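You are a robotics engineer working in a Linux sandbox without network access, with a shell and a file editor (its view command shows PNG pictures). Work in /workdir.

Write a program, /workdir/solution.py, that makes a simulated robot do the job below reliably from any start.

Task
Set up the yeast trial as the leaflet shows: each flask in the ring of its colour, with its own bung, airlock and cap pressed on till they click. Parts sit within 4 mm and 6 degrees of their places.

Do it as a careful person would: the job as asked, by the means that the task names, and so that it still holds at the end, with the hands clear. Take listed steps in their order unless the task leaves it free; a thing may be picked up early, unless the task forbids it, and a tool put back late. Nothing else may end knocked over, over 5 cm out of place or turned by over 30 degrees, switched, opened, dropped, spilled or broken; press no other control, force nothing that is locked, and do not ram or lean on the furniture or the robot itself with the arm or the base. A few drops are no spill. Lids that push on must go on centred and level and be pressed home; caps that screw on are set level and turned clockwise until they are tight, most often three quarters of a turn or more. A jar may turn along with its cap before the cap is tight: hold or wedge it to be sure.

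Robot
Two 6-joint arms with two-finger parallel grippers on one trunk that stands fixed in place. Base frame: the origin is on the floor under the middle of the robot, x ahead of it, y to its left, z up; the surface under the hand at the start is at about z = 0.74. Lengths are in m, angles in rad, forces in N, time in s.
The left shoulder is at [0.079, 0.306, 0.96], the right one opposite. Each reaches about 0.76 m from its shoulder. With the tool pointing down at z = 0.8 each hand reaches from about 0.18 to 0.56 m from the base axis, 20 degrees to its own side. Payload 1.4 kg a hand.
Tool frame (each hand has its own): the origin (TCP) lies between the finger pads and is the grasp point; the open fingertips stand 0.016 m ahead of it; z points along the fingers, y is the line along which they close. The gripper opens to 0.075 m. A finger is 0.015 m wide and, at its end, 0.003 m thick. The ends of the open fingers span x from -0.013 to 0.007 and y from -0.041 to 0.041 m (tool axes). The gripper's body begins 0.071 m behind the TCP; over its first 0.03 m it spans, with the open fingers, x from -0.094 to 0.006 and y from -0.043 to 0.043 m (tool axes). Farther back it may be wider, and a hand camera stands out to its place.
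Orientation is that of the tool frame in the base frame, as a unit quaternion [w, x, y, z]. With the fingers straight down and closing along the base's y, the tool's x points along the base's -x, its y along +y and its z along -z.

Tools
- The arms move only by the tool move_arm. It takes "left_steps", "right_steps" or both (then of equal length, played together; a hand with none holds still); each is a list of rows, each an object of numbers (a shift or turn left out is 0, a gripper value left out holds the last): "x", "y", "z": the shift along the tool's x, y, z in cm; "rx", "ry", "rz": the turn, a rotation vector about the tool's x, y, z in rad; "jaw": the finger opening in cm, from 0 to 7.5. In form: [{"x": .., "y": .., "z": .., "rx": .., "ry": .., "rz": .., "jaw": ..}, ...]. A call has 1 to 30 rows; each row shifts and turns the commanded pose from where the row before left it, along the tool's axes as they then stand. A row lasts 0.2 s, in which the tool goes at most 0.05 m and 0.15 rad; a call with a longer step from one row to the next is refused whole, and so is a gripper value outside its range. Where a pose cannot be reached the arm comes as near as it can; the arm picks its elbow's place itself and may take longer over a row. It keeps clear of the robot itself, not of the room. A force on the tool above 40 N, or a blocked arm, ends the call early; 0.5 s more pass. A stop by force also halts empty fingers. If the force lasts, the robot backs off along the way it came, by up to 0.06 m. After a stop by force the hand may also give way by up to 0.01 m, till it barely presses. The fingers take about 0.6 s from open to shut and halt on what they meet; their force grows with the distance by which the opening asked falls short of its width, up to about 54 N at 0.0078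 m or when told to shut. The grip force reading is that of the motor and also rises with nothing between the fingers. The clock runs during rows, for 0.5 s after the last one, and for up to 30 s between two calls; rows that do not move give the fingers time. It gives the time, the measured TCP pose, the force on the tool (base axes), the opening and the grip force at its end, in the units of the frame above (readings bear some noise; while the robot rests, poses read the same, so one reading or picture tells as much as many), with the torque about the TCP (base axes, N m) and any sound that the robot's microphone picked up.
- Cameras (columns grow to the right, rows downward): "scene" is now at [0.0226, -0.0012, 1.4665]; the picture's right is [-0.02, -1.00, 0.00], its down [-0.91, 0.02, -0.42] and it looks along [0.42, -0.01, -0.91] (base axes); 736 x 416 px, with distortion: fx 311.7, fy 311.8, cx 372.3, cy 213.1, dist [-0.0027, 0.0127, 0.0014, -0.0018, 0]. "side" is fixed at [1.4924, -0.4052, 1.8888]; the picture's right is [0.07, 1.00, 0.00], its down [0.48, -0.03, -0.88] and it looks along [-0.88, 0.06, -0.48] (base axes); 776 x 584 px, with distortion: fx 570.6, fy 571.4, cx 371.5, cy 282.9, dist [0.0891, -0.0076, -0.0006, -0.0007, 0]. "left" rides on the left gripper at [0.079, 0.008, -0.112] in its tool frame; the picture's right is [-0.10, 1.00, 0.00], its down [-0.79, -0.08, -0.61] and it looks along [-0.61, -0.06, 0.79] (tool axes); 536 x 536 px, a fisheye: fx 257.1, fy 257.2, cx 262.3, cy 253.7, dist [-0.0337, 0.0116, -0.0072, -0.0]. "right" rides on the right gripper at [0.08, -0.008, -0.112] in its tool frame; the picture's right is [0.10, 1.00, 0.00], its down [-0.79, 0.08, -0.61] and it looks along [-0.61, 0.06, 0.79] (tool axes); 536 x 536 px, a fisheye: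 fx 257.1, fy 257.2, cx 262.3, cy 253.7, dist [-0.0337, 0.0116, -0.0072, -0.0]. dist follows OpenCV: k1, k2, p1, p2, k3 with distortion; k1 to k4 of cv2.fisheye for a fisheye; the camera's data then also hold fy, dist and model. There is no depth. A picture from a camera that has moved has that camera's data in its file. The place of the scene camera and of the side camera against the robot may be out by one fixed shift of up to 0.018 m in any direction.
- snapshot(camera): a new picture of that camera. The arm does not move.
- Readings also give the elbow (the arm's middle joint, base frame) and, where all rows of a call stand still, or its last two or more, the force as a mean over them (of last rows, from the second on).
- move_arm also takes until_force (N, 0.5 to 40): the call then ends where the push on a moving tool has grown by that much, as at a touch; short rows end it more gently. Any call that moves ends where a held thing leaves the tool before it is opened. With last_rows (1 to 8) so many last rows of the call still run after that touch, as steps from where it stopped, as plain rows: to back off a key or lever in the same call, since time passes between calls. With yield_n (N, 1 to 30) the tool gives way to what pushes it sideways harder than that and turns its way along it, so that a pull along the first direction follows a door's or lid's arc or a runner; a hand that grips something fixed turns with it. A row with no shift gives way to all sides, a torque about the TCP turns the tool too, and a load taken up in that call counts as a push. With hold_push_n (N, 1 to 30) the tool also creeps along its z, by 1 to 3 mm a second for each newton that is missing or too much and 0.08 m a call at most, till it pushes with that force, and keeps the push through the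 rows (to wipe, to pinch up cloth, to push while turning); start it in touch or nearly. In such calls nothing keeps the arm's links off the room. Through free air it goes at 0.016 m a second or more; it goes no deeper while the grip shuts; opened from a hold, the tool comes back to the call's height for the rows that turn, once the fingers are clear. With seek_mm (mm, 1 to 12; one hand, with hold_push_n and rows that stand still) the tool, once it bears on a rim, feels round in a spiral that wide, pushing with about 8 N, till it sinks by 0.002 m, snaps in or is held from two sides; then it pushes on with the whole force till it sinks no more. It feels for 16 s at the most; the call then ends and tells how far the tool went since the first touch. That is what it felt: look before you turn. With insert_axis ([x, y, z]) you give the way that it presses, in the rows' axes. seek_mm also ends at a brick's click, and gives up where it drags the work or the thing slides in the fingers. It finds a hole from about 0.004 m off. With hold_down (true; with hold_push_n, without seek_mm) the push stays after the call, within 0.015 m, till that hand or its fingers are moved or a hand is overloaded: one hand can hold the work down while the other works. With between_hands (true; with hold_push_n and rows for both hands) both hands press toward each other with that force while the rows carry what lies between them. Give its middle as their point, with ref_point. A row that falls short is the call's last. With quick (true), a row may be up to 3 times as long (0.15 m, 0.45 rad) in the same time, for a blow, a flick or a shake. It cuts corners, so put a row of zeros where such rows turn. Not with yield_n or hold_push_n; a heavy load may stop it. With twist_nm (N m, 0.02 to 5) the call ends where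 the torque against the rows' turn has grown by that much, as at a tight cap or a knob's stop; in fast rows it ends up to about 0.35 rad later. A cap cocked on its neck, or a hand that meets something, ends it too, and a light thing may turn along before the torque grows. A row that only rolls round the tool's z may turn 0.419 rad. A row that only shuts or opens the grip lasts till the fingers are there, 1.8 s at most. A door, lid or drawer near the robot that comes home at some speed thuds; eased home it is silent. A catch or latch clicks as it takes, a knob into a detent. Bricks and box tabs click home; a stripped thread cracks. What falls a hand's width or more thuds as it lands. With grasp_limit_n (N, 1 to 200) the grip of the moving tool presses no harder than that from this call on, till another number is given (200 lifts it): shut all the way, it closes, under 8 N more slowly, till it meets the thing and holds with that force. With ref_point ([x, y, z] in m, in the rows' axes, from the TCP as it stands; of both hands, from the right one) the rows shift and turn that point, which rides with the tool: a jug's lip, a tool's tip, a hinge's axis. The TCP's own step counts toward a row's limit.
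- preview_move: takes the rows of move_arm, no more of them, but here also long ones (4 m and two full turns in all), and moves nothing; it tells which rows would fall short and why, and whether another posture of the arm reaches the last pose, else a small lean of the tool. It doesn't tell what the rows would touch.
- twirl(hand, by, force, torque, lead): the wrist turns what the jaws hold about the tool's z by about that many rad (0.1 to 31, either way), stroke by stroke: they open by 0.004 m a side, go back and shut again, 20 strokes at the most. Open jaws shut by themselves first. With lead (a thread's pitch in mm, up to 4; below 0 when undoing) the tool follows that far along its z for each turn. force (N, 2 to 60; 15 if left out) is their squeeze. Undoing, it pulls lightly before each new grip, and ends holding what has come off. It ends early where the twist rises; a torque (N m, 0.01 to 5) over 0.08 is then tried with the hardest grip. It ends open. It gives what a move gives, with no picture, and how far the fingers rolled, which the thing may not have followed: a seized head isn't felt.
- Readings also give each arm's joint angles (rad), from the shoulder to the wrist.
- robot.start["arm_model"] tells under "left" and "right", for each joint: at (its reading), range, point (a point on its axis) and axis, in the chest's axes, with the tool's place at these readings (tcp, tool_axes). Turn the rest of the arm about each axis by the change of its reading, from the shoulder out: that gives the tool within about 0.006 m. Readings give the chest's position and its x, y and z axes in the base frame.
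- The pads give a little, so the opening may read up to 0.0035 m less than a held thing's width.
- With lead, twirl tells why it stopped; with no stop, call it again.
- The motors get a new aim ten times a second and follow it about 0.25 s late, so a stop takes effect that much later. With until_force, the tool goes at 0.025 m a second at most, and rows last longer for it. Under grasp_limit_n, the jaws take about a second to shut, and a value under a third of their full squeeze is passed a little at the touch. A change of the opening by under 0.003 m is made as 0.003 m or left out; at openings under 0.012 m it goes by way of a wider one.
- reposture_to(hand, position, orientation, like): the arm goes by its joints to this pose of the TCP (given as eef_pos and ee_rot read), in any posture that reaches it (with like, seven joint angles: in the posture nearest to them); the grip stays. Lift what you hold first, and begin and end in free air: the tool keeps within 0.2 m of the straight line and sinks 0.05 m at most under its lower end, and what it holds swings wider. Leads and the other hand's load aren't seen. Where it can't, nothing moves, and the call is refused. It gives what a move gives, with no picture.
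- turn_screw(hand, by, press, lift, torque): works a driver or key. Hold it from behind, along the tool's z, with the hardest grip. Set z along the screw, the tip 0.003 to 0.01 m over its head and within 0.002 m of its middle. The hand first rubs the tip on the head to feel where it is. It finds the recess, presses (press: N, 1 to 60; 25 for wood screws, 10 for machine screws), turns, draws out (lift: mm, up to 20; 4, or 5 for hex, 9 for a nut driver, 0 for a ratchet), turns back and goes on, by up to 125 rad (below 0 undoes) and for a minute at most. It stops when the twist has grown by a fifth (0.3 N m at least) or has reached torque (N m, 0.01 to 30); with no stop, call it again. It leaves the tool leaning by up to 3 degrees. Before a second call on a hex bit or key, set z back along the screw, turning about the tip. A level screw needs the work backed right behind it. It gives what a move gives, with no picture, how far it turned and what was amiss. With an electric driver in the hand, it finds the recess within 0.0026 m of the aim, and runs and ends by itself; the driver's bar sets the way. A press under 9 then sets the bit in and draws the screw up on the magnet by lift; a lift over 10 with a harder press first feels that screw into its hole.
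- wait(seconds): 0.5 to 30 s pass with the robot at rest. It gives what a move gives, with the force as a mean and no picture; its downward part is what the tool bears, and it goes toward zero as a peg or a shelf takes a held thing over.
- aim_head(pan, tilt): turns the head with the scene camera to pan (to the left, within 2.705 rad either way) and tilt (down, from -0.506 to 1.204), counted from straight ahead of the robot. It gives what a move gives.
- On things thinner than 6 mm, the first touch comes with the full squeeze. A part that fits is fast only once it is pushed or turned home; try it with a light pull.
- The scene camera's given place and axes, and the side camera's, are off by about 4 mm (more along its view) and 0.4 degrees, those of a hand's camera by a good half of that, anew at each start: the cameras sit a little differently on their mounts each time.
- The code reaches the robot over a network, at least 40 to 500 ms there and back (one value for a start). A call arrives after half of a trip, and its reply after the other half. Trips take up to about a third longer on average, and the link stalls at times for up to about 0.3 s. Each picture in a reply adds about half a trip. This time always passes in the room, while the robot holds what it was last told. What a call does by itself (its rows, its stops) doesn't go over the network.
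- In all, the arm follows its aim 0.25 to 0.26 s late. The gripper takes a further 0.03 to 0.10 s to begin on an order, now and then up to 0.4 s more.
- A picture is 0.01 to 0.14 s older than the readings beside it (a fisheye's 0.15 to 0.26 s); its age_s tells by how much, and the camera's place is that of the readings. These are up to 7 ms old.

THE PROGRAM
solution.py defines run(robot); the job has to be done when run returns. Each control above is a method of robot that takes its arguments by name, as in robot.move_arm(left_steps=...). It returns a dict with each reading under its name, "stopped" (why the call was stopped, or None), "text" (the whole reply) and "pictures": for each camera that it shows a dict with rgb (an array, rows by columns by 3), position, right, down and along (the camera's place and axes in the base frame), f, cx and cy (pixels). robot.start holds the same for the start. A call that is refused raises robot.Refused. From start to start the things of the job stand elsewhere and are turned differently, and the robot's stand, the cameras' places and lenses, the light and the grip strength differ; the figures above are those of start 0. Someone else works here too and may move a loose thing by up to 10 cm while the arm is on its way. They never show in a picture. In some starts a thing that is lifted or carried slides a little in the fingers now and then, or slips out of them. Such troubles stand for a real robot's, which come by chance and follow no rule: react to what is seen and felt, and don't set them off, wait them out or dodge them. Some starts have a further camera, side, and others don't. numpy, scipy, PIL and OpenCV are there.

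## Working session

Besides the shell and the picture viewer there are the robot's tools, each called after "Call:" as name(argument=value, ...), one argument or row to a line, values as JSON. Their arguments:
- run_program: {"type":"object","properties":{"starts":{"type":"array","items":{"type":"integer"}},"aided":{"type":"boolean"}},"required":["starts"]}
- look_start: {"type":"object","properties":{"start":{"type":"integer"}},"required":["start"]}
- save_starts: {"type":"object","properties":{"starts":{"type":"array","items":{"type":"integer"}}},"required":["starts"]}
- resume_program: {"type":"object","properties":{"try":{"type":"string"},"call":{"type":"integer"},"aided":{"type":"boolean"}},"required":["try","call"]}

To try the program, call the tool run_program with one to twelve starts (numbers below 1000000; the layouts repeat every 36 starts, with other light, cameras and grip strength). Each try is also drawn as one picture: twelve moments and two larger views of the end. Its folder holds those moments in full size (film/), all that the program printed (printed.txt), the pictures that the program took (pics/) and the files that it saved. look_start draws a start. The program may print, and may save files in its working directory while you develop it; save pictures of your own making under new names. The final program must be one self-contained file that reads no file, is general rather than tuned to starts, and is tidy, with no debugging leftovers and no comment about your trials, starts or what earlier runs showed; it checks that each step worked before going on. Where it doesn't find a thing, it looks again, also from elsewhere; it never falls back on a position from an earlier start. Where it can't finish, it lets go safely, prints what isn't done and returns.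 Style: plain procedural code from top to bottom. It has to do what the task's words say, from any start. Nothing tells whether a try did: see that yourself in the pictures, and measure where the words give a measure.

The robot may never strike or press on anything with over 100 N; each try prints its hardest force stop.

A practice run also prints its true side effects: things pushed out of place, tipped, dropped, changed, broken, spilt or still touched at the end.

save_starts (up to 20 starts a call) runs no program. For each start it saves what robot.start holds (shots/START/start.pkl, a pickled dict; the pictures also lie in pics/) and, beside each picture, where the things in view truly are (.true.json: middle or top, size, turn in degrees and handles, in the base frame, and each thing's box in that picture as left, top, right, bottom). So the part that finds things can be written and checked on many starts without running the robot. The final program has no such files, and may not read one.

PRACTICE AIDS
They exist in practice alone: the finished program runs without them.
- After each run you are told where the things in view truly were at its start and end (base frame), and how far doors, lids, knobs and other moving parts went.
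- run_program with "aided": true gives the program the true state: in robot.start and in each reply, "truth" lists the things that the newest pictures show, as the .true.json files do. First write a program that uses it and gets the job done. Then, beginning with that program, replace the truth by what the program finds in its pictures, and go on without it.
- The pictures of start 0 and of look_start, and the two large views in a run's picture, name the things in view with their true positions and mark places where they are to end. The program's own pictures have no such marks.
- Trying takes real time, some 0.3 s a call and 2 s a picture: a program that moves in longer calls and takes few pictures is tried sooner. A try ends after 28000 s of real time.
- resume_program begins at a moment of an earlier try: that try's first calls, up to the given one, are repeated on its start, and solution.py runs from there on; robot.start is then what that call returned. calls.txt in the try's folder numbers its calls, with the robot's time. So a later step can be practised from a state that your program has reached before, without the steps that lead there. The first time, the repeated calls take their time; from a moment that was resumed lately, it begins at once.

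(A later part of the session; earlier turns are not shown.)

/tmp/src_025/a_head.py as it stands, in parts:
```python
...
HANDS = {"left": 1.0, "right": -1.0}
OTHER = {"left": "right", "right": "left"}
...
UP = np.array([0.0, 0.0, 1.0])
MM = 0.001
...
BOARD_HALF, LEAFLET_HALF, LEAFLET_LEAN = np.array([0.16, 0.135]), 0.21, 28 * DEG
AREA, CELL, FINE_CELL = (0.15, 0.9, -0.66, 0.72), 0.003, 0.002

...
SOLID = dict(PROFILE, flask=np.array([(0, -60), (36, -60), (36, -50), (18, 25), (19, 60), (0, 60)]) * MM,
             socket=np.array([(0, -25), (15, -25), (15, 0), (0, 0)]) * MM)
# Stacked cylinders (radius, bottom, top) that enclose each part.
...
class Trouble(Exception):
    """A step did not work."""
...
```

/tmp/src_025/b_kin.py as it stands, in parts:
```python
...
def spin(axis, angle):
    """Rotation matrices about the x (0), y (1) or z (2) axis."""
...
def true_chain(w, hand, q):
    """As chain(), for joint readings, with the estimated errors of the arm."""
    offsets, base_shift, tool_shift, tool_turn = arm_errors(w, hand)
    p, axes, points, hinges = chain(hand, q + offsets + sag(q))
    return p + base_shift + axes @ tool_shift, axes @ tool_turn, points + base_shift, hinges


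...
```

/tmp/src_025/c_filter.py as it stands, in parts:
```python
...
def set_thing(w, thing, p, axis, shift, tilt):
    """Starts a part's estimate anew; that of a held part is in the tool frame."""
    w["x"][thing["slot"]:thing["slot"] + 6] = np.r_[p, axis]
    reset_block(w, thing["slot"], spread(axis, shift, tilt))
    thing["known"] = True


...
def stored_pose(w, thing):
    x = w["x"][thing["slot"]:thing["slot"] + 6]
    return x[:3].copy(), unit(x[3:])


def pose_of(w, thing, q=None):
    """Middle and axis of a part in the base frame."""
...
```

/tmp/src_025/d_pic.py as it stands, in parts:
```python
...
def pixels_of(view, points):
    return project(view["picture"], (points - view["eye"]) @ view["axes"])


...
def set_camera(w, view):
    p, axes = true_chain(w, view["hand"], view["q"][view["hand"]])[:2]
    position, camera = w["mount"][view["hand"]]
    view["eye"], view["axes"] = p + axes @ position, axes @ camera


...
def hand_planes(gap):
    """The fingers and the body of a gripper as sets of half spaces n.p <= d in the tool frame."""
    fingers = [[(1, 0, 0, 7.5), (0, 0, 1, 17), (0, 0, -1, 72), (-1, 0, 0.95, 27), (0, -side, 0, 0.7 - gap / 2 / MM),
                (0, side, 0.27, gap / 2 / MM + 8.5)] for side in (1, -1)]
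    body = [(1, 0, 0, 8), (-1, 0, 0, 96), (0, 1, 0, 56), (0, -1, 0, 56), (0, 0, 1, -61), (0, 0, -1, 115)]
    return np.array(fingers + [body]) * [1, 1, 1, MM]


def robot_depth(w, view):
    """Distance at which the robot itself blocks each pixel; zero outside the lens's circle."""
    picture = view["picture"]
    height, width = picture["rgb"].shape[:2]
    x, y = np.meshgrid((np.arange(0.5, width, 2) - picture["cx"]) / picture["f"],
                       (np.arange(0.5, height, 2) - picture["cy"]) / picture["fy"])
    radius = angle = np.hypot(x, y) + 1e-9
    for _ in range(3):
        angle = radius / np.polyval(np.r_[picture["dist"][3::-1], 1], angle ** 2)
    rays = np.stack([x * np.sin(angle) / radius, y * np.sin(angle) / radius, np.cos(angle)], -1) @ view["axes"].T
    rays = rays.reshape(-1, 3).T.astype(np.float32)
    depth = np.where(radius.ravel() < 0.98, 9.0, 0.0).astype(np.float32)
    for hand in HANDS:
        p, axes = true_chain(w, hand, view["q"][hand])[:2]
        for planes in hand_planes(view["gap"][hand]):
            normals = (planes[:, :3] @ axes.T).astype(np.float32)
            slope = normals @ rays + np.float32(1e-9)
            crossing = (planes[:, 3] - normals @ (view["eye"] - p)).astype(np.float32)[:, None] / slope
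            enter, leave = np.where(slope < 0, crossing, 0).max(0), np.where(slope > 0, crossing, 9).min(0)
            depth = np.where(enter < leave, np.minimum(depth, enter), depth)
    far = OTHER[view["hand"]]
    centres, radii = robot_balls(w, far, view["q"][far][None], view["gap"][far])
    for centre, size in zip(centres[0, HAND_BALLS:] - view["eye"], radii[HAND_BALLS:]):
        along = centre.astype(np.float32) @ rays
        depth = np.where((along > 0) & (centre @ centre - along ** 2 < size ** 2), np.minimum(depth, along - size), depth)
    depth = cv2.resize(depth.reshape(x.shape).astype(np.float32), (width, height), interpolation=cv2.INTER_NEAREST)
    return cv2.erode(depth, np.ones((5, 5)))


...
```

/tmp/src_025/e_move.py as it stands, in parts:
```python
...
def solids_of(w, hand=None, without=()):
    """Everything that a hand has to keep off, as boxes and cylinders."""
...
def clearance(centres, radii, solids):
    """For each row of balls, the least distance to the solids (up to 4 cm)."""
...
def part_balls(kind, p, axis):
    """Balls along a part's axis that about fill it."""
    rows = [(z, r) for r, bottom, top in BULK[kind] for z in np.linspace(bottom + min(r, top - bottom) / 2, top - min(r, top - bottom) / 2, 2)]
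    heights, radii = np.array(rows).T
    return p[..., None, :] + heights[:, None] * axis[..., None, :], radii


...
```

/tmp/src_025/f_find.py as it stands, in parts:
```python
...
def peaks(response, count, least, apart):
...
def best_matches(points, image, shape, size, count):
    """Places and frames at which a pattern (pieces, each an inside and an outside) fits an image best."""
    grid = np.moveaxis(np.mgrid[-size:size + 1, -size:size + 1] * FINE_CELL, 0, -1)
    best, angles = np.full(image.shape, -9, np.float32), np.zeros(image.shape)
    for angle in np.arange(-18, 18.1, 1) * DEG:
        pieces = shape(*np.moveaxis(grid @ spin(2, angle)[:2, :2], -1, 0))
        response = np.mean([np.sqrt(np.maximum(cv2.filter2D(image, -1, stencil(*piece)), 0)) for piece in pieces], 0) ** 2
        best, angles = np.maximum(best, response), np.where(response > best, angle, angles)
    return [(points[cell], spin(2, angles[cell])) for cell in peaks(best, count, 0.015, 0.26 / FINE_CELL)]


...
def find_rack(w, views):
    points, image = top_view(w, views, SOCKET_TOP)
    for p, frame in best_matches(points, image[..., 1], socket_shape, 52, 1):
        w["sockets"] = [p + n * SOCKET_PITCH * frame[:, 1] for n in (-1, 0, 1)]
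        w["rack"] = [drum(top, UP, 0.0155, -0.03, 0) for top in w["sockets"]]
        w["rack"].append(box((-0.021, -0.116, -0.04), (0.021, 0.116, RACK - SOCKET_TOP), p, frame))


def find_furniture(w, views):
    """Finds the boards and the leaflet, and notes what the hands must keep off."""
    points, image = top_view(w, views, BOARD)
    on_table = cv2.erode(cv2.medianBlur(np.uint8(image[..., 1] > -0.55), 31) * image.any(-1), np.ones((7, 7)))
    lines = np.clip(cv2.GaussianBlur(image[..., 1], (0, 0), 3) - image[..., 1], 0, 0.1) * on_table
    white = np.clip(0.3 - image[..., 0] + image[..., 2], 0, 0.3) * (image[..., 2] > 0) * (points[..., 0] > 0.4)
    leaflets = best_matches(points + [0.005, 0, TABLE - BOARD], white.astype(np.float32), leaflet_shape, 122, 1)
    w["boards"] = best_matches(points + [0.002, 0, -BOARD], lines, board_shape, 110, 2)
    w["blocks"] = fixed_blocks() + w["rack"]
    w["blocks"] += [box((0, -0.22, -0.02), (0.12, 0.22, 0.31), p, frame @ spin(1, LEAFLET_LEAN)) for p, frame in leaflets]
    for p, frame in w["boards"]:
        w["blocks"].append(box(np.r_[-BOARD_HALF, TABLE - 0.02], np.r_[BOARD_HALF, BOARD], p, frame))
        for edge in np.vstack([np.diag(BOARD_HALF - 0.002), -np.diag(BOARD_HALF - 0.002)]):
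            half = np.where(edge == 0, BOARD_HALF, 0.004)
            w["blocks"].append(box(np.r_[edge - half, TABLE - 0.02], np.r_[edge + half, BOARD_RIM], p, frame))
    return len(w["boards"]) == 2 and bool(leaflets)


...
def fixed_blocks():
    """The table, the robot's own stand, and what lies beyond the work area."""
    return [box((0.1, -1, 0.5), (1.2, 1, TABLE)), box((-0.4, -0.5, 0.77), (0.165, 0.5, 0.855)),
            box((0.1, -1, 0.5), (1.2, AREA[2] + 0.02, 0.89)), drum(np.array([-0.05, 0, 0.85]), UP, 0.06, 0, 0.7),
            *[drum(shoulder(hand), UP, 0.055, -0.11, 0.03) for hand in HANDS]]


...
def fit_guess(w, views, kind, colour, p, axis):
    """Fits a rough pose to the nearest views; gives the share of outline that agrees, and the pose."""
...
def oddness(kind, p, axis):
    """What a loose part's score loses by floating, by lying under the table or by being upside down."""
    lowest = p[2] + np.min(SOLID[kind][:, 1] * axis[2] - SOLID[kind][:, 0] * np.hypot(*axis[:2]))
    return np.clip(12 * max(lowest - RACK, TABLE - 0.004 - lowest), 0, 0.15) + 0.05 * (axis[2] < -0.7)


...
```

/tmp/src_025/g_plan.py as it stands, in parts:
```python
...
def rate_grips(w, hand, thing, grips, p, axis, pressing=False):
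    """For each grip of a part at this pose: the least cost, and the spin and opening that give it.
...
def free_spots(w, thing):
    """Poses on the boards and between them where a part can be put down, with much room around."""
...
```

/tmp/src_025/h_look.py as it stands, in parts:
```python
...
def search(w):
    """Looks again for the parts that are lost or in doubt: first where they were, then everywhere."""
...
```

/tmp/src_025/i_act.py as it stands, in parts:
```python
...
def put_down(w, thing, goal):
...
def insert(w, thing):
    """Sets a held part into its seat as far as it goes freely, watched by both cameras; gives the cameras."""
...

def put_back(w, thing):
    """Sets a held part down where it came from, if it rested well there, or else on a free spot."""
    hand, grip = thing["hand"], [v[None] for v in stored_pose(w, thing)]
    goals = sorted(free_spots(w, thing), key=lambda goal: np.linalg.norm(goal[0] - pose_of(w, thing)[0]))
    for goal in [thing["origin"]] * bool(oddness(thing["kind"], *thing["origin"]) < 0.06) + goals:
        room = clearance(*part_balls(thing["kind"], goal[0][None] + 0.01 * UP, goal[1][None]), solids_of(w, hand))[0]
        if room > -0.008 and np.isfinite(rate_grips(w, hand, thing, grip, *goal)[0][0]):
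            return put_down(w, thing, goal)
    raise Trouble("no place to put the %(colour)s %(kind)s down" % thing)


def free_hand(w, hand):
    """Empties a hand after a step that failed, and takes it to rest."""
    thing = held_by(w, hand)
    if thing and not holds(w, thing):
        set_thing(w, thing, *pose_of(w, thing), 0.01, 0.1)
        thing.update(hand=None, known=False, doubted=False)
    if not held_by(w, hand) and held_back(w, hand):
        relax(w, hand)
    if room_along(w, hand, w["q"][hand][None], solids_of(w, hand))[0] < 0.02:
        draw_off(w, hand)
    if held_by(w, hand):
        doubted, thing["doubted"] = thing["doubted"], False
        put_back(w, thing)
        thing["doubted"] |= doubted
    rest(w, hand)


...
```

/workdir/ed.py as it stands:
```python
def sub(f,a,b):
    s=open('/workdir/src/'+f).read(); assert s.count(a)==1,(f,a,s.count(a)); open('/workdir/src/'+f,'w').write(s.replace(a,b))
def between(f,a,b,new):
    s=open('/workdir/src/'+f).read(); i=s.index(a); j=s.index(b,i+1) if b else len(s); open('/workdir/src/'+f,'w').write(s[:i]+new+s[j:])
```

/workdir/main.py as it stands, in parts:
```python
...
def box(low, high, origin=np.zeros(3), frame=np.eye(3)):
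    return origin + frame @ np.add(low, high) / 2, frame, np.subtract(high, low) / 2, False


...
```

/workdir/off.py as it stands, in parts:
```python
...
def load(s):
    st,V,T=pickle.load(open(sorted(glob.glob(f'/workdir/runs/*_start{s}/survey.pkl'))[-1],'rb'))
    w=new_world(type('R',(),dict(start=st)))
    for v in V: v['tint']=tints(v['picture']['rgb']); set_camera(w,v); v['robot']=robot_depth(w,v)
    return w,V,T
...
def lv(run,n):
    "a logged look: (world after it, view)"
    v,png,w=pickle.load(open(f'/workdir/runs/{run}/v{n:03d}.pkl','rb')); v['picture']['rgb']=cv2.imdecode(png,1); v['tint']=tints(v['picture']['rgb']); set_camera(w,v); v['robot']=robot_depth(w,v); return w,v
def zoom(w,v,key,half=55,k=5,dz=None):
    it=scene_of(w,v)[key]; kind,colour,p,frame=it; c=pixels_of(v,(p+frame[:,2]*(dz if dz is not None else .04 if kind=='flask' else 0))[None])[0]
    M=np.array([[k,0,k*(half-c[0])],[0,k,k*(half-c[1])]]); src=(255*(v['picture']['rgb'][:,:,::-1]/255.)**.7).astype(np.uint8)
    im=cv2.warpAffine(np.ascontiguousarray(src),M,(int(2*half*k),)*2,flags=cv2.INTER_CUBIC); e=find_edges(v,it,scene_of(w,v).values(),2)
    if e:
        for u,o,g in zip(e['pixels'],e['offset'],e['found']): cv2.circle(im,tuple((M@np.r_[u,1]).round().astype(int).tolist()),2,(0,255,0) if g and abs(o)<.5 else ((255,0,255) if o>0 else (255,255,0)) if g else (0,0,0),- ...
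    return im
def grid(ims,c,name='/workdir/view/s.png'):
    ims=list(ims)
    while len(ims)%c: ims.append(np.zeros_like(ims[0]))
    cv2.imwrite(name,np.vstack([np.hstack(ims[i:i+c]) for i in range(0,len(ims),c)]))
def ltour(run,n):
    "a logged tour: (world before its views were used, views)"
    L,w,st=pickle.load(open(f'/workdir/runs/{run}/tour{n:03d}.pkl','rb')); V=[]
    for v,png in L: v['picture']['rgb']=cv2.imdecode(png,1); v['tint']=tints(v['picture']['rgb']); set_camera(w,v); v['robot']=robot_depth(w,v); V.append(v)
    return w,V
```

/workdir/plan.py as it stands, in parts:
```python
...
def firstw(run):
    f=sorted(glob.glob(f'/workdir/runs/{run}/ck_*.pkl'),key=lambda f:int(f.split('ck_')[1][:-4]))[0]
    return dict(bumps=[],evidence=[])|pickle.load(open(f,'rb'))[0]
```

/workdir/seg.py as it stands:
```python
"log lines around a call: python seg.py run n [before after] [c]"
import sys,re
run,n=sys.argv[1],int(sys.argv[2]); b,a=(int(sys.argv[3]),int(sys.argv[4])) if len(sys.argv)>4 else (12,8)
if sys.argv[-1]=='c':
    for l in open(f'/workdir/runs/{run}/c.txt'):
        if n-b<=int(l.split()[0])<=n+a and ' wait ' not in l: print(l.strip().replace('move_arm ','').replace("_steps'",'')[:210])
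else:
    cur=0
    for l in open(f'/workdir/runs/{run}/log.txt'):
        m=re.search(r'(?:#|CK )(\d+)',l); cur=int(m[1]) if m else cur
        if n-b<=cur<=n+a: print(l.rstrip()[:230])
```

View /workdir/view/s.png

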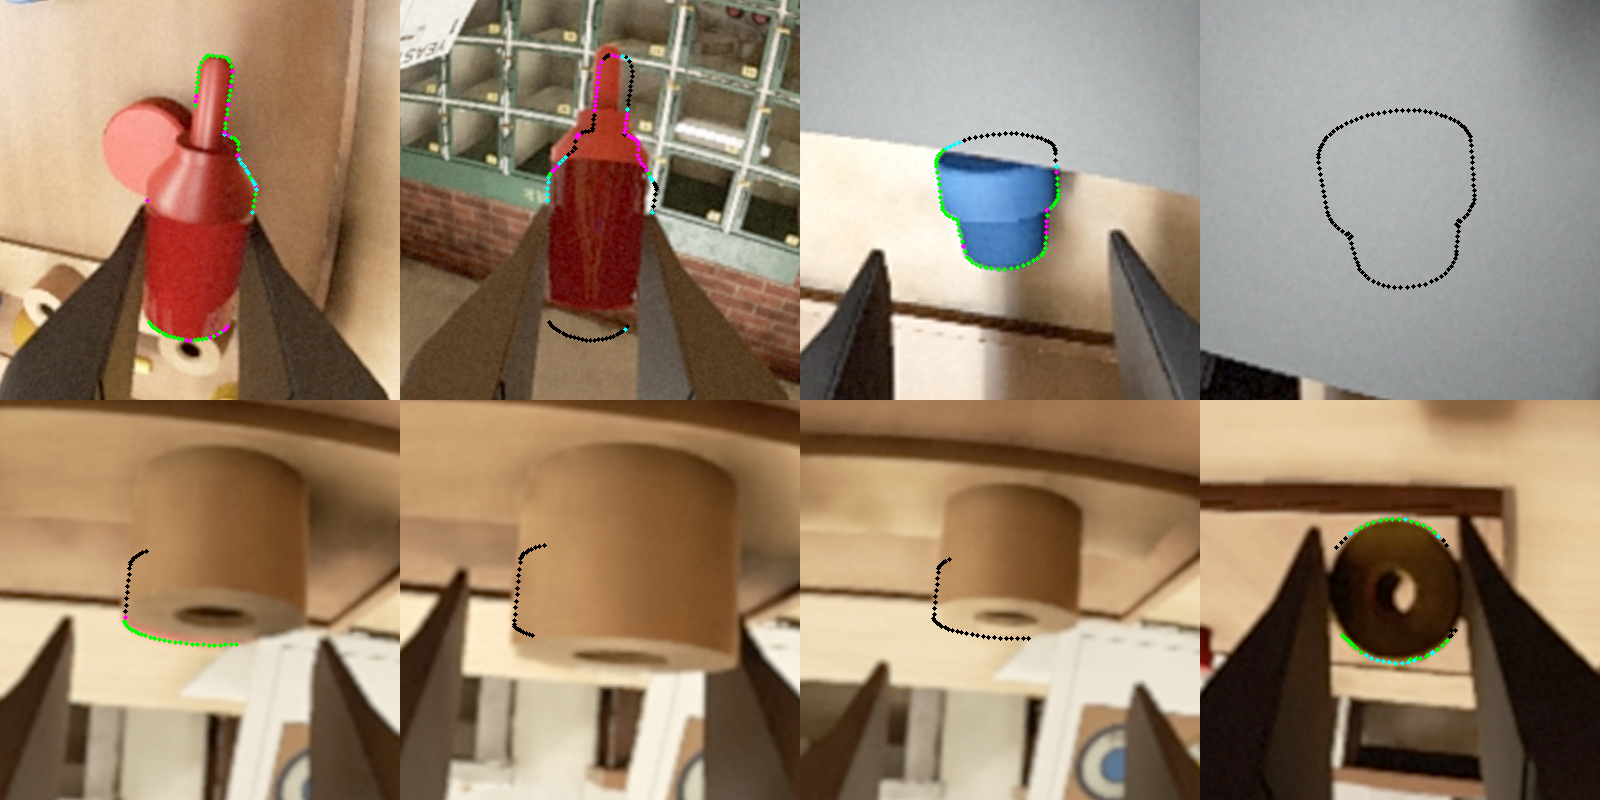

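```bash
cd /workdir && export OPENBLAS_NUM_THREADS=1 && python - <<'EOF'
from off import *
import re
ims=[]; a=np.linspace(0,6.28,40)
for d in sorted(glob.glob('runs/025_start*')):
    best=None
    for f in sorted(glob.glob(d+'/v[4-7]*.pkl')):
        v,png,w=pickle.load(open(f,'rb'))
        if v['hand']!='right' or any(t['hand'] for t in w['things'].values()): continue
        set_camera(w,v)
        for s in w['sockets']:
            l=s-v['eye']; u=pixels_of(v,s[None])[0]; dd=np.linalg.norm(l)
            if 120<u[0]<400 and 80<u[1]<200 and (best is None or dd<best[0]): best=(dd,f,s)
    if not best: continue
    w,v=lv(d[5:],int(best[1][-7:-4])); s=best[2]; c=pixels_of(v,s[None])[0]; h=.032/best[0]*257; k=150/h
    M=np.array([[k,0,k*(h-c[0])],[0,k,k*(h-c[1])]]); im=cv2.warpAffine(np.ascontiguousarray(v['picture']['rgb'][:,:,::-1]),M,(300,300),flags=cv2.INTER_CUBIC)
    for z in (0,-.023):
        for u in pixels_of(v,s+np.c_[.015*np.cos(a),.015*np.sin(a),0*a+z]): cv2.circle(im,tuple((M@np.r_[u,1]).round().astype(int).tolist()),1,(255,0,0) if z else (0,255,0),-1)
    cv2.putText(im,d[-2:],(2,20),0,.7,(0,0,0),2); ims.append(im)
grid(ims,6)
EOF
```

```text
(no output)
```

View /workdir/view/s.png

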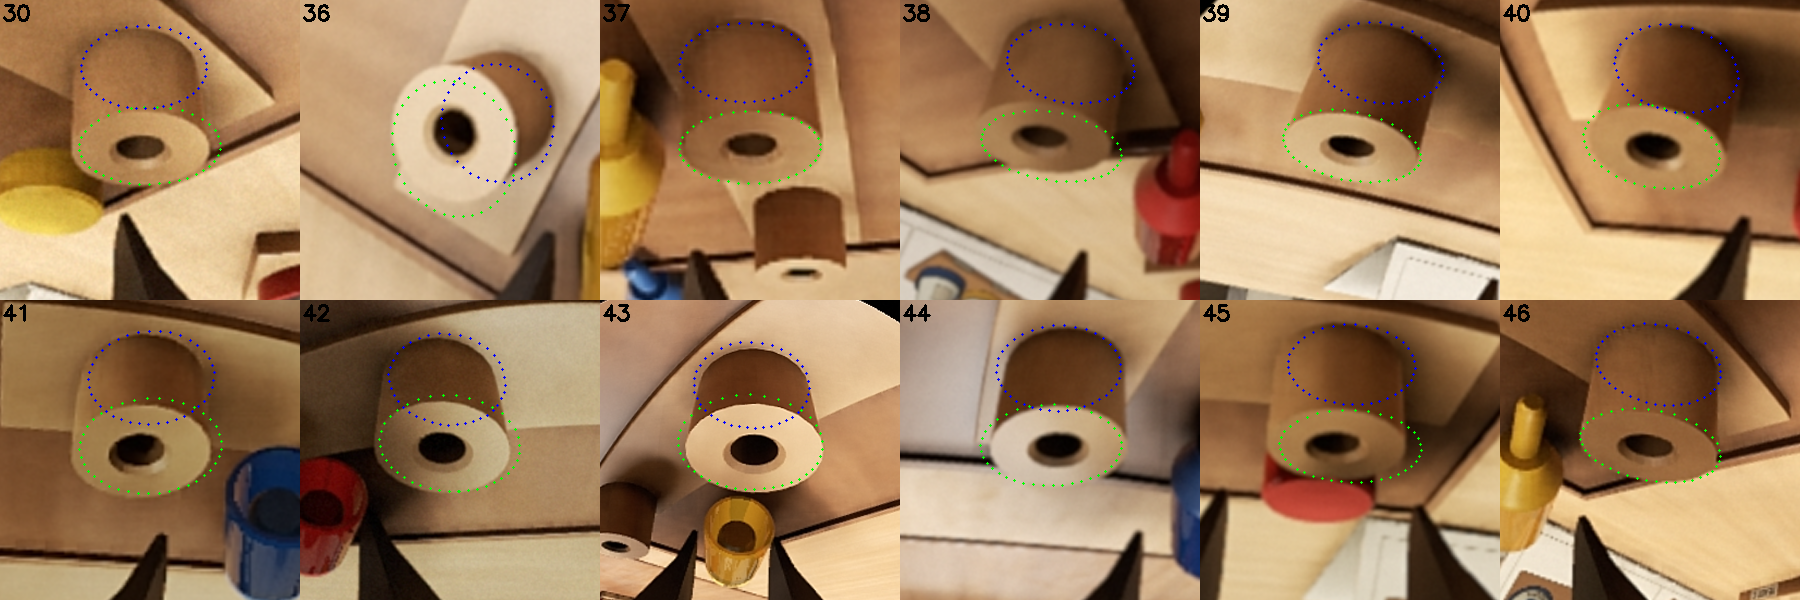

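```bash
cd /workdir && export OPENBLAS_NUM_THREADS=1 && python - <<'EOF'
from plan import *
for d in sorted(glob.glob('runs/025_start*')):
    fs=sorted(glob.glob(d+'/ck_*.pkl'),key=lambda f:int(f.split('ck_')[1][:-4])); W=[pickle.load(open(f,'rb'))[0] for f in (fs[0],fs[6],fs[9])]
    k=('cap','yellow'); P=[pose_of(w,w['things'][k])[0] for w in W]; R=[pose_of(w,w['things']['ring','yellow'])[0] for w in W]
    print(d[-2:],'cap',((P[1]-P[0])*1000).round(1),((P[2]-P[0])*1000).round(1),'ring',((R[1]-R[0])*1000).round(1),((R[2]-R[0])*1000).round(1))
EOF
cat > t19.py <<'EOF'
from plan import *
for run in sys.argv[1:]:
    f=sorted(glob.glob(f'runs/{run}/tour*'))[0]; _,V=ltour(run,int(f[-7:-4])); w=firstw(run); old=np.array(w['sockets'])
    for v in V: set_camera(w,v)
    find_rack(w,V); print(run,((np.array(w['sockets'])-old)[:,:2]*1000).round(1).tolist())
EOF
python t19.py 025_start{30,36,38,41,45}
```

```text
30 cap [ 0.3  0.1 -0.3] [ 0.2  1.  -0.5] ring [ 1.3  0.2 -0. ] [ 0.8  1.5 -0. ]
36 cap [-0.1 -0.  -0.2] [ 0.1  0.2 -0.3] ring [ 0.7  0.4 -0.1] [ 0.4 -0.1 -0.1]
37 cap [-0.1  0.1 -0.2] [ 0.1  0.1 -0.5] ring [ 1.2 -0.2 -0. ] [ 2.7 -1.5  0. ]
38 cap [ 0.2  0.1 -0.9] [ 0.3  0.5 -1.1] ring [ 1.3 -1.  -0.2] [ 1.4 -0.6 -0.2]
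39 cap [ 0.2  0.3 -0.4] [ 0.3  1.  -0.3] ring [2.6 0.4 0. ] [2.5 1.3 0. ]
40 cap [-0.2  0.8 -0.4] [-0.7  1.1 -0.5] ring [ 0.5  0.  -0.1] [-1.  -0.7 -0.1]
41 cap [-0.2 -0.3 -0.1] [-0.2 -0.5  0.1] ring [ 1.   0.3 -0. ] [ 0.5  0.2 -0. ]
42 cap [-0.2 -0.1  0.1] [-0.1 -0.   0. ] ring [ 0.4 -0.1 -0. ] [-1.  -1.2 -0. ]
43 cap [-0.8 -0.  -0.1] [-1.3  0.2  1.1] ring [ 0.9 -0.  -0. ] [ 1.1 -1.  -0. ]
44 cap [-0.3 -0.3 -0.2] [ 0.1 -0.5 -0.6] ring [ 1.2 -0.6 -0.1] [ 0.9 -0.8 -0.1]
45 cap [ 0.   0.1 -0.5] [ 0.5 -0.  -0.5] ring [ 1.7 -0.6 -0. ] [ 2.2  0.6 -0. ]
46 cap [-0.5 -0.1 -0.3] [-0.2 -0.2 -0.3] ring [ 2.3 -1.8  0. ] [ 2.8 -2.3  0. ]
025_start30 [[4.0, 0.0], [4.0, 0.0], [4.0, 0.0]]
025_start36 [[-3.4, -1.9], [-2.0, -2.0], [-0.6, -2.1]]
025_start38 [[0.0, -2.0], [0.0, -2.0], [0.0, -2.0]]
025_start41 [[-1.4, -2.0], [0.0, -2.0], [1.4, -2.0]]
025_start45 [[-3.4, -3.9], [-2.0, -4.0], [-0.6, -4.1]]
```

```bash
cd /workdir && export OPENBLAS_NUM_THREADS=1 && cat > t20.py <<'EOF'
"in-hand looks with poor agreement; try a multi-start refit"
from plan import *
def refit(w,view,thing):
    tool,axes=true_chain(w,thing["hand"],view["q"][thing["hand"]])[:2]; p,axis=stored_pose(w,thing)
    tries=[(tool+axes@(PINCH+spin(1,a)@(p-PINCH)+[x,0,z]),axes@spin(1,a)@axis) for a in np.array([-12,0,12])*DEG for x,z in itertools.product((-.007,0,.007),repeat=2)]
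    return max((fit_guess(w,[view],thing['kind'],thing['colour'],*t) for t in tries),key=lambda f:f[0]),tool,axes
ims=[]
for d in sorted(glob.glob('runs/02[1345]_start*')):
    held=None
    for l in open(d+'/log.txt'):
        if l.startswith('=='): key=(l.split()[2],l.split()[1]); held=False
        elif l.startswith('  grasped'): held=True
        elif l.startswith(('  lower','  pressed','PRINT')): held=False
        elif held and l.startswith('  look#'):
            m=re.search(r' '+key[0][0]+key[1][0]+r'(\d+)/([\d.]+)',l)
            if m and int(m[1])>=25 and float(m[2])<.42:
                n=int(re.search(r'#(\d+)',l)[1]); w,v=lv(d[5:],n); t=w['things'][key]
                if not t['hand']: continue
                t0=time.time(); (s,p,a),tool,axes=refit(w,v,t); p0,a0=pose_of(w,t,v['q'])
                print(len(ims)//2,d[5:],n,key,v['hand']==t['hand'],m[0],f'-> {s:.2f}',((p-p0)@axes*1000).round(),round(np.degrees(np.arccos(min(1,a@a0)))),f'{time.time()-t0:.1f}s')
                ims.append(cv2.resize(zoom(w,v,key,100,2),(250,250))); set_thing(w,t,(p-tool)@axes,a@axes,.001,.01); ims.append(cv2.resize(zoom(w,v,key,100,2),(250,250)))
grid(ims[:48],8)
EOF
python t20.py
```

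```text
0 021_start11 530 ('cap', 'blue') True  cb73/0.37 -> 0.51 [-3. -1. 13.] 10 0.2s
1 021_start13 370 ('bung', 'yellow') True  by69/0.01 -> 0.42 [3. 3. 7.] 13 0.3s
2 021_start13 443 ('bung', 'yellow') True  by60/0.37 -> 0.36 [  9.  -3. -16.] 13 0.4s
3 021_start13 474 ('bung', 'yellow') True  by71/0.07 -> 0.44 [-14.   0.   0.] 1 0.2s
4 021_start13 506 ('bung', 'yellow') True  by71/0.17 -> 0.44 [-13.  -0.   1.] 7 0.2s
5 021_start13 513 ('bung', 'yellow') False  by41/0.10 -> 0.00 [-8. -0. -5.] 12 0.1s
6 021_start13 550 ('bung', 'yellow') True  by75/0.25 -> 0.38 [-14.   0.   2.] 8 0.2s
7 021_start13 553 ('bung', 'yellow') True  by82/0.37 -> 0.41 [-1. -0. -1.] 14 0.4s
8 021_start13 557 ('bung', 'yellow') False  by46/0.11 -> 0.00 [-7. -0. -4.] 12 0.1s
9 021_start13 591 ('bung', 'yellow') True  by69/0.25 -> 0.41 [ -1.  -1. -17.] 47 0.2s
10 021_start13 594 ('bung', 'yellow') True  by71/0.38 -> 0.42 [-6.  1.  7.] 10 0.4s
11 021_start13 598 ('bung', 'yellow') False  by41/0.00 -> 0.00 [-7.  0. -5.] 12 0.1s
12 021_start13 635 ('bung', 'yellow') True  by51/0.39 -> 0.55 [-4.  2. 17.] 5 0.5s
13 021_start13 642 ('bung', 'yellow') False  by51/0.08 -> 0.30 [ 8.  9. -7.] 15 0.1s
14 021_start13 675 ('bung', 'yellow') True  by71/0.24 -> 0.43 [  0.  -1. -17.] 45 0.3s
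15 021_start13 678 ('bung', 'yellow') True  by73/0.26 -> 0.39 [-8.  2. -4.] 17 0.6s
16 021_start13 682 ('bung', 'yellow') False  by41/0.12 -> 0.00 [-7. -0. -5.] 12 0.1s
17 021_start13 726 ('bung', 'yellow') False  by44/0.14 -> 0.25 [10. 11. -7.] 14 0.1s
18 021_start13 761 ('bung', 'yellow') True  by73/0.07 -> 0.48 [-15.  -0.  -3.] 2 0.2s
19 023_start19 413 ('airlock', 'blue') True  ab110/0.29 -> 0.32 [-0.  0. -2.] 5 0.5s
20 023_start19 416 ('airlock', 'blue') True  ab110/0.32 -> 0.36 [ 0. -0. -4.] 11 0.7s
21 023_start19 420 ('airlock', 'blue') False  ab82/0.28 -> 0.00 [-7. -0. -4.] 12 0.1s
22 023_start19 422 ('airlock', 'blue') True  ab109/0.38 -> 0.34 [ 0. -1. -5.] 10 0.7s
23 023_start19 429 ('airlock', 'blue') False  ab92/0.38 -> 0.31 [-1. -0.  0.] 1 0.1s
24 023_start20 569 ('airlock', 'blue') True  ab97/0.32 -> 0.36 [-8.  0. 14.] 5 0.4s
25 025_start30 377 ('airlock', 'red') True  ar113/0.12 -> 0.61 [ 2. -1. 15.] 13 0.7s
```

```bash
cd /workdir && export OPENBLAS_NUM_THREADS=1 && sed -i 's/grid(ims\[:48\],8)/grid([cv2.resize(i,(400,400)) for i in ims[:2]+ims[48:]],6)/' t20.py && python t20.py >/dev/null; python seg.py 023_start20 569 8 30; python seg.py 021_start11 530 6 25
```

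```text
MOVED#564 airlock 6mm [0.493, -0.314, 0.765] tilt 91
  grasped 0.0303 28.2 [-0.9 -0.  -0.2]
  look#569 r ab97/0.32 [0.0mm 0.0d] ([0.631, -0.461, 0.802], 82)
  lower from [-207.5  -77.9 -142.2   28.5   49.4]
  lowered 5.1 [-204.3  -75.8 -144.3   28.2   49.5]
  look#581 r ab106/0.61 [6.7mm 3.7d] ([0.409, 0.017, 0.756], 91)
  done False  ([0.409, 0.017, 0.756], 91)
CK 581
== blue airlock left gam 60 cost 1.0 gap 50   t=882.8
  look#586 l ab126/0.98 [1.8mm 0.2d] ([0.409, 0.017, 0.756], 91)
  look#589 l ab138/1.00 [0.1mm 0.0d] ([0.409, 0.017, 0.756], 91)
  look#592 l ab152/0.95 [0.1mm 0.1d] ([0.409, 0.017, 0.756], 91)
  grasped 0.0313 26.1 [-0.3 -0.  -0.7]
  look#530 l cb73/0.37 [0.6mm 0.6d] ([0.278, -0.315, 0.804], 1)
MOVED#531 dust cap 284mm [0.467, 0.045, 1.008] tilt 1
  look#533 l ab81/0.60 cb72/0.85 [0.7mm 0.3d] [2.1mm 0.0d] ([0.467, 0.045, 1.008], 1)
MOVED#534 dust cap 7mm [0.468, 0.052, 0.972] tilt 0
  look#537 r ab51/0.88 cb23/0.96 [0.9mm 0.2d] [2.3mm 0.0d] ([0.468, 0.052, 0.972], 0)
  look#539 l ab90/0.59 cb72/0.76 [0.6mm 0.1d] [0.3mm 0.0d] ([0.468, 0.052, 0.972], 0)
  look#545 r ab38/0.97 cb17/0.94 [0.1mm 0.0d] [0.1mm 0.1d] ([0.466, 0.049, 0.964], 0)
  lower from [ 0.3 -0.4 17.4  0.  -0. ]
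  lowered 0.7 [ 1.4  0.3  0.7 -0.6  0.2]
  give 5.6
```

View /workdir/view/s.png

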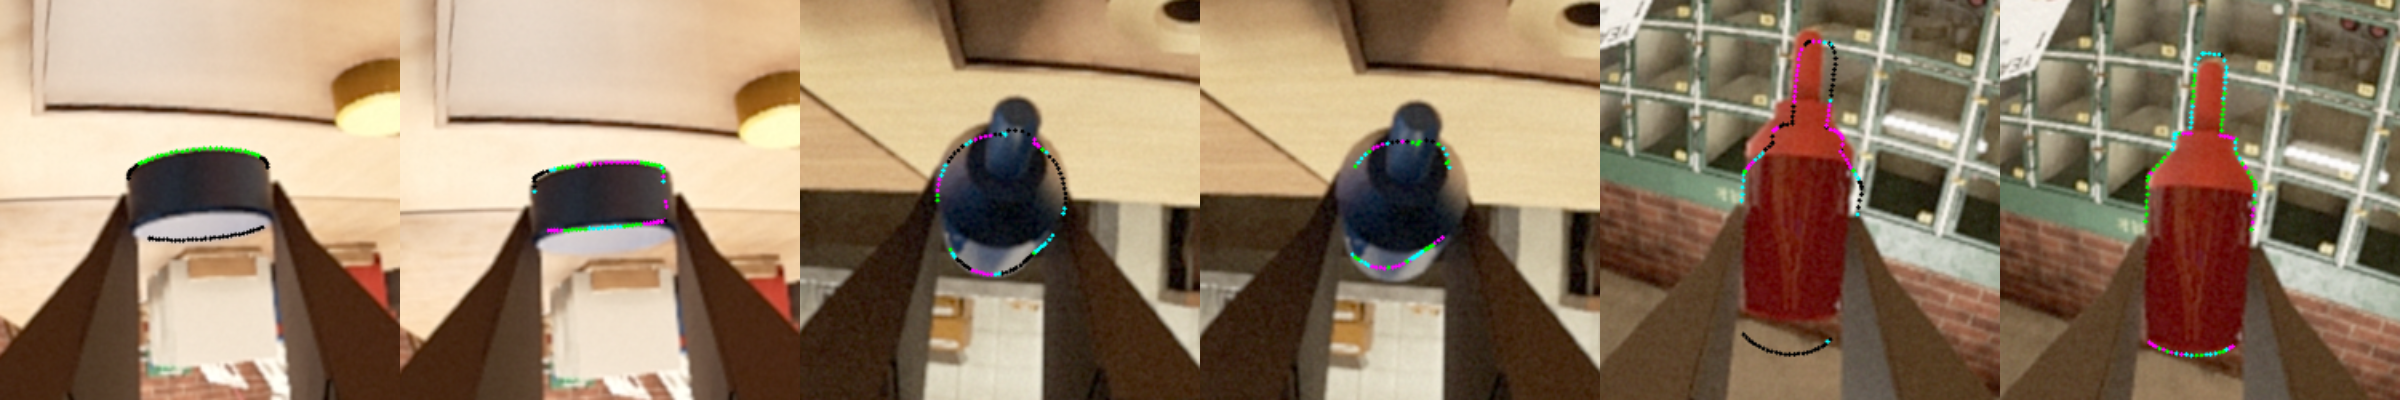

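```bash
cd /workdir && export OPENBLAS_NUM_THREADS=1 && cat > /tmp/e5.py <<'EOF'
import sys; sys.path.insert(0,'/workdir')
from ed import *
sub('a_head.py','socket=np.array([(0, -25), (15, -25), (15, 0), (0, 0)]) * MM)','socket=np.array([(0, -25), (17.5, -25), (17.5, 1.5), (0, 1.5)]) * MM)')
sub('a_head.py','''AREA, CELL, FINE_CELL''','''STAND = np.array([(-0.4, -0.5, 0.77), (0.165, 0.5, 0.855)])
AREA, CELL, FINE_CELL''')
sub('f_find.py','box((-0.4, -0.5, 0.77), (0.165, 0.5, 0.855)),','box(*STAND),')
between('d_pic.py','''    for hand in HANDS:
        p, axes = true_chain(w, hand, view["q"][hand])[:2]
        for planes''','''    far = OTHER''','''    shapes = [(planes, *true_chain(w, hand, view["q"][hand])[:2]) for hand in HANDS for planes in hand_planes(view["gap"][hand])]
    shapes.append((np.c_[np.r_[-np.eye(3), np.eye(3)], np.r_[-STAND[0], STAND[1]] + 0.004], np.zeros(3), np.eye(3)))
    for planes, p, axes in shapes:
        normals = (planes[:, :3] @ axes.T).astype(np.float32)
        slope = normals @ rays + np.float32(1e-9)
        crossing = (planes[:, 3] - normals @ (view["eye"] - p)).astype(np.float32)[:, None] / slope
        enter, leave = np.where(slope < 0, crossing, 0).max(0), np.where(slope > 0, crossing, 9).min(0)
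        depth = np.where(enter < leave, np.minimum(depth, enter), depth)
''')
sub('f_find.py','''    return [(points[cell], spin(2, angles[cell])) for cell in peaks(best, count, 0.015, 0.26 / FINE_CELL)]
''','''    matches = []
    for row, column in peaks(best, count, 0.015, 0.26 / FINE_CELL):
        near = np.s_[max(row - 2, 0):row + 3, max(column - 2, 0):column + 3]
        weight = np.maximum(best[near] - 0.7 * best[row, column], 0).ravel()
        matches.append((np.average(points[near].reshape(-1, 3), 0, weight), spin(2, np.average(angles[near].ravel(), 0, weight))))
    return matches
''')
sub('f_find.py','''    """Finds the boards and the leaflet, and notes what the hands must keep off."""
''','''    """Finds the rack, the boards and the leaflet, and notes what the hands must keep off."""
    find_rack(w, views)
''')
between('i_act.py','def put_back','def free_hand','''def put_back(w, thing, slid):
    """Sets a held part down on a free spot, or where it came from if it rested well there and has not slid."""
    hand, grip = thing["hand"], [v[None] for v in stored_pose(w, thing)]
    goals = sorted(free_spots(w, thing), key=lambda goal: np.linalg.norm(goal[0] - pose_of(w, thing)[0]))
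    if oddness(thing["kind"], *thing["origin"]) < 0.06:
        goals.insert(len(goals) if slid else 0, thing["origin"])
    for goal in goals:
        room = clearance(*part_balls(thing["kind"], goal[0][None] + 0.01 * UP, goal[1][None]), solids_of(w, hand))[0]
        if room > -0.008 and np.isfinite(rate_grips(w, hand, thing, grip, *goal)[0][0]):
            return put_down(w, thing, goal)
    raise Trouble("no place to put the %(colour)s %(kind)s down" % thing)


''')
sub('i_act.py','put_back(w, thing)\n','put_back(w, thing, doubted)\n')
EOF
python /tmp/e5.py && ./build.sh && cat > t19.py <<'EOF'
"re-survey offline and overlay sockets on close looks"
from plan import *
ims=[]; a=np.linspace(0,6.28,40)
for d in sorted(glob.glob('runs/025_start*')):
    run=d[5:]; f=sorted(glob.glob(f'runs/{run}/tour*'))[0]; _,V=ltour(run,int(f[-7:-4])); w0=firstw(run)
    for v in V: set_camera(w0,v)
    ok=find_furniture(w0,V); best=None
    for f in sorted(glob.glob(d+'/v[4-7]*.pkl')):
        v,png,w=pickle.load(open(f,'rb'))
        if v['hand']!='right' or any(t['hand'] for t in w['things'].values()): continue
        set_camera(w,v)
        for s in w0['sockets']:
            l=s-v['eye']; u=pixels_of(v,s[None])[0]; dd=np.linalg.norm(l)
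            if 120<u[0]<400 and 80<u[1]<200 and (best is None or dd<best[0]): best=(dd,f,s)
    w,v=lv(d[5:],int(best[1][-7:-4])); s=best[2]; c=pixels_of(v,s[None])[0]; h=.032/best[0]*257; k=150/h
    M=np.array([[k,0,k*(h-c[0])],[0,k,k*(h-c[1])]]); im=cv2.warpAffine(np.ascontiguousarray(v['picture']['rgb'][:,:,::-1]),M,(300,300),flags=cv2.INTER_CUBIC)
    for z in (0,-.023):
        for u in pixels_of(v,s+np.c_[.015*np.cos(a),.015*np.sin(a),0*a+z]): cv2.circle(im,tuple((M@np.r_[u,1]).round().astype(int).tolist()),1,(255,0,0) if z else (0,255,0),-1)
    cv2.putText(im,d[-2:]+str(ok),(2,20),0,.7,(0,0,0),2); ims.append(im)
for n in (313,316,319):
    w,v=lv('025_start36',n); im=v['picture']['rgb'][:,:,::-1].copy(); im[v['robot']<.5]//=np.uint8([1,2,1]); ims.append(cv2.resize(im,(300,300)))
grid(ims,5)
EOF
python t19.py
```

```text
(no output)
```

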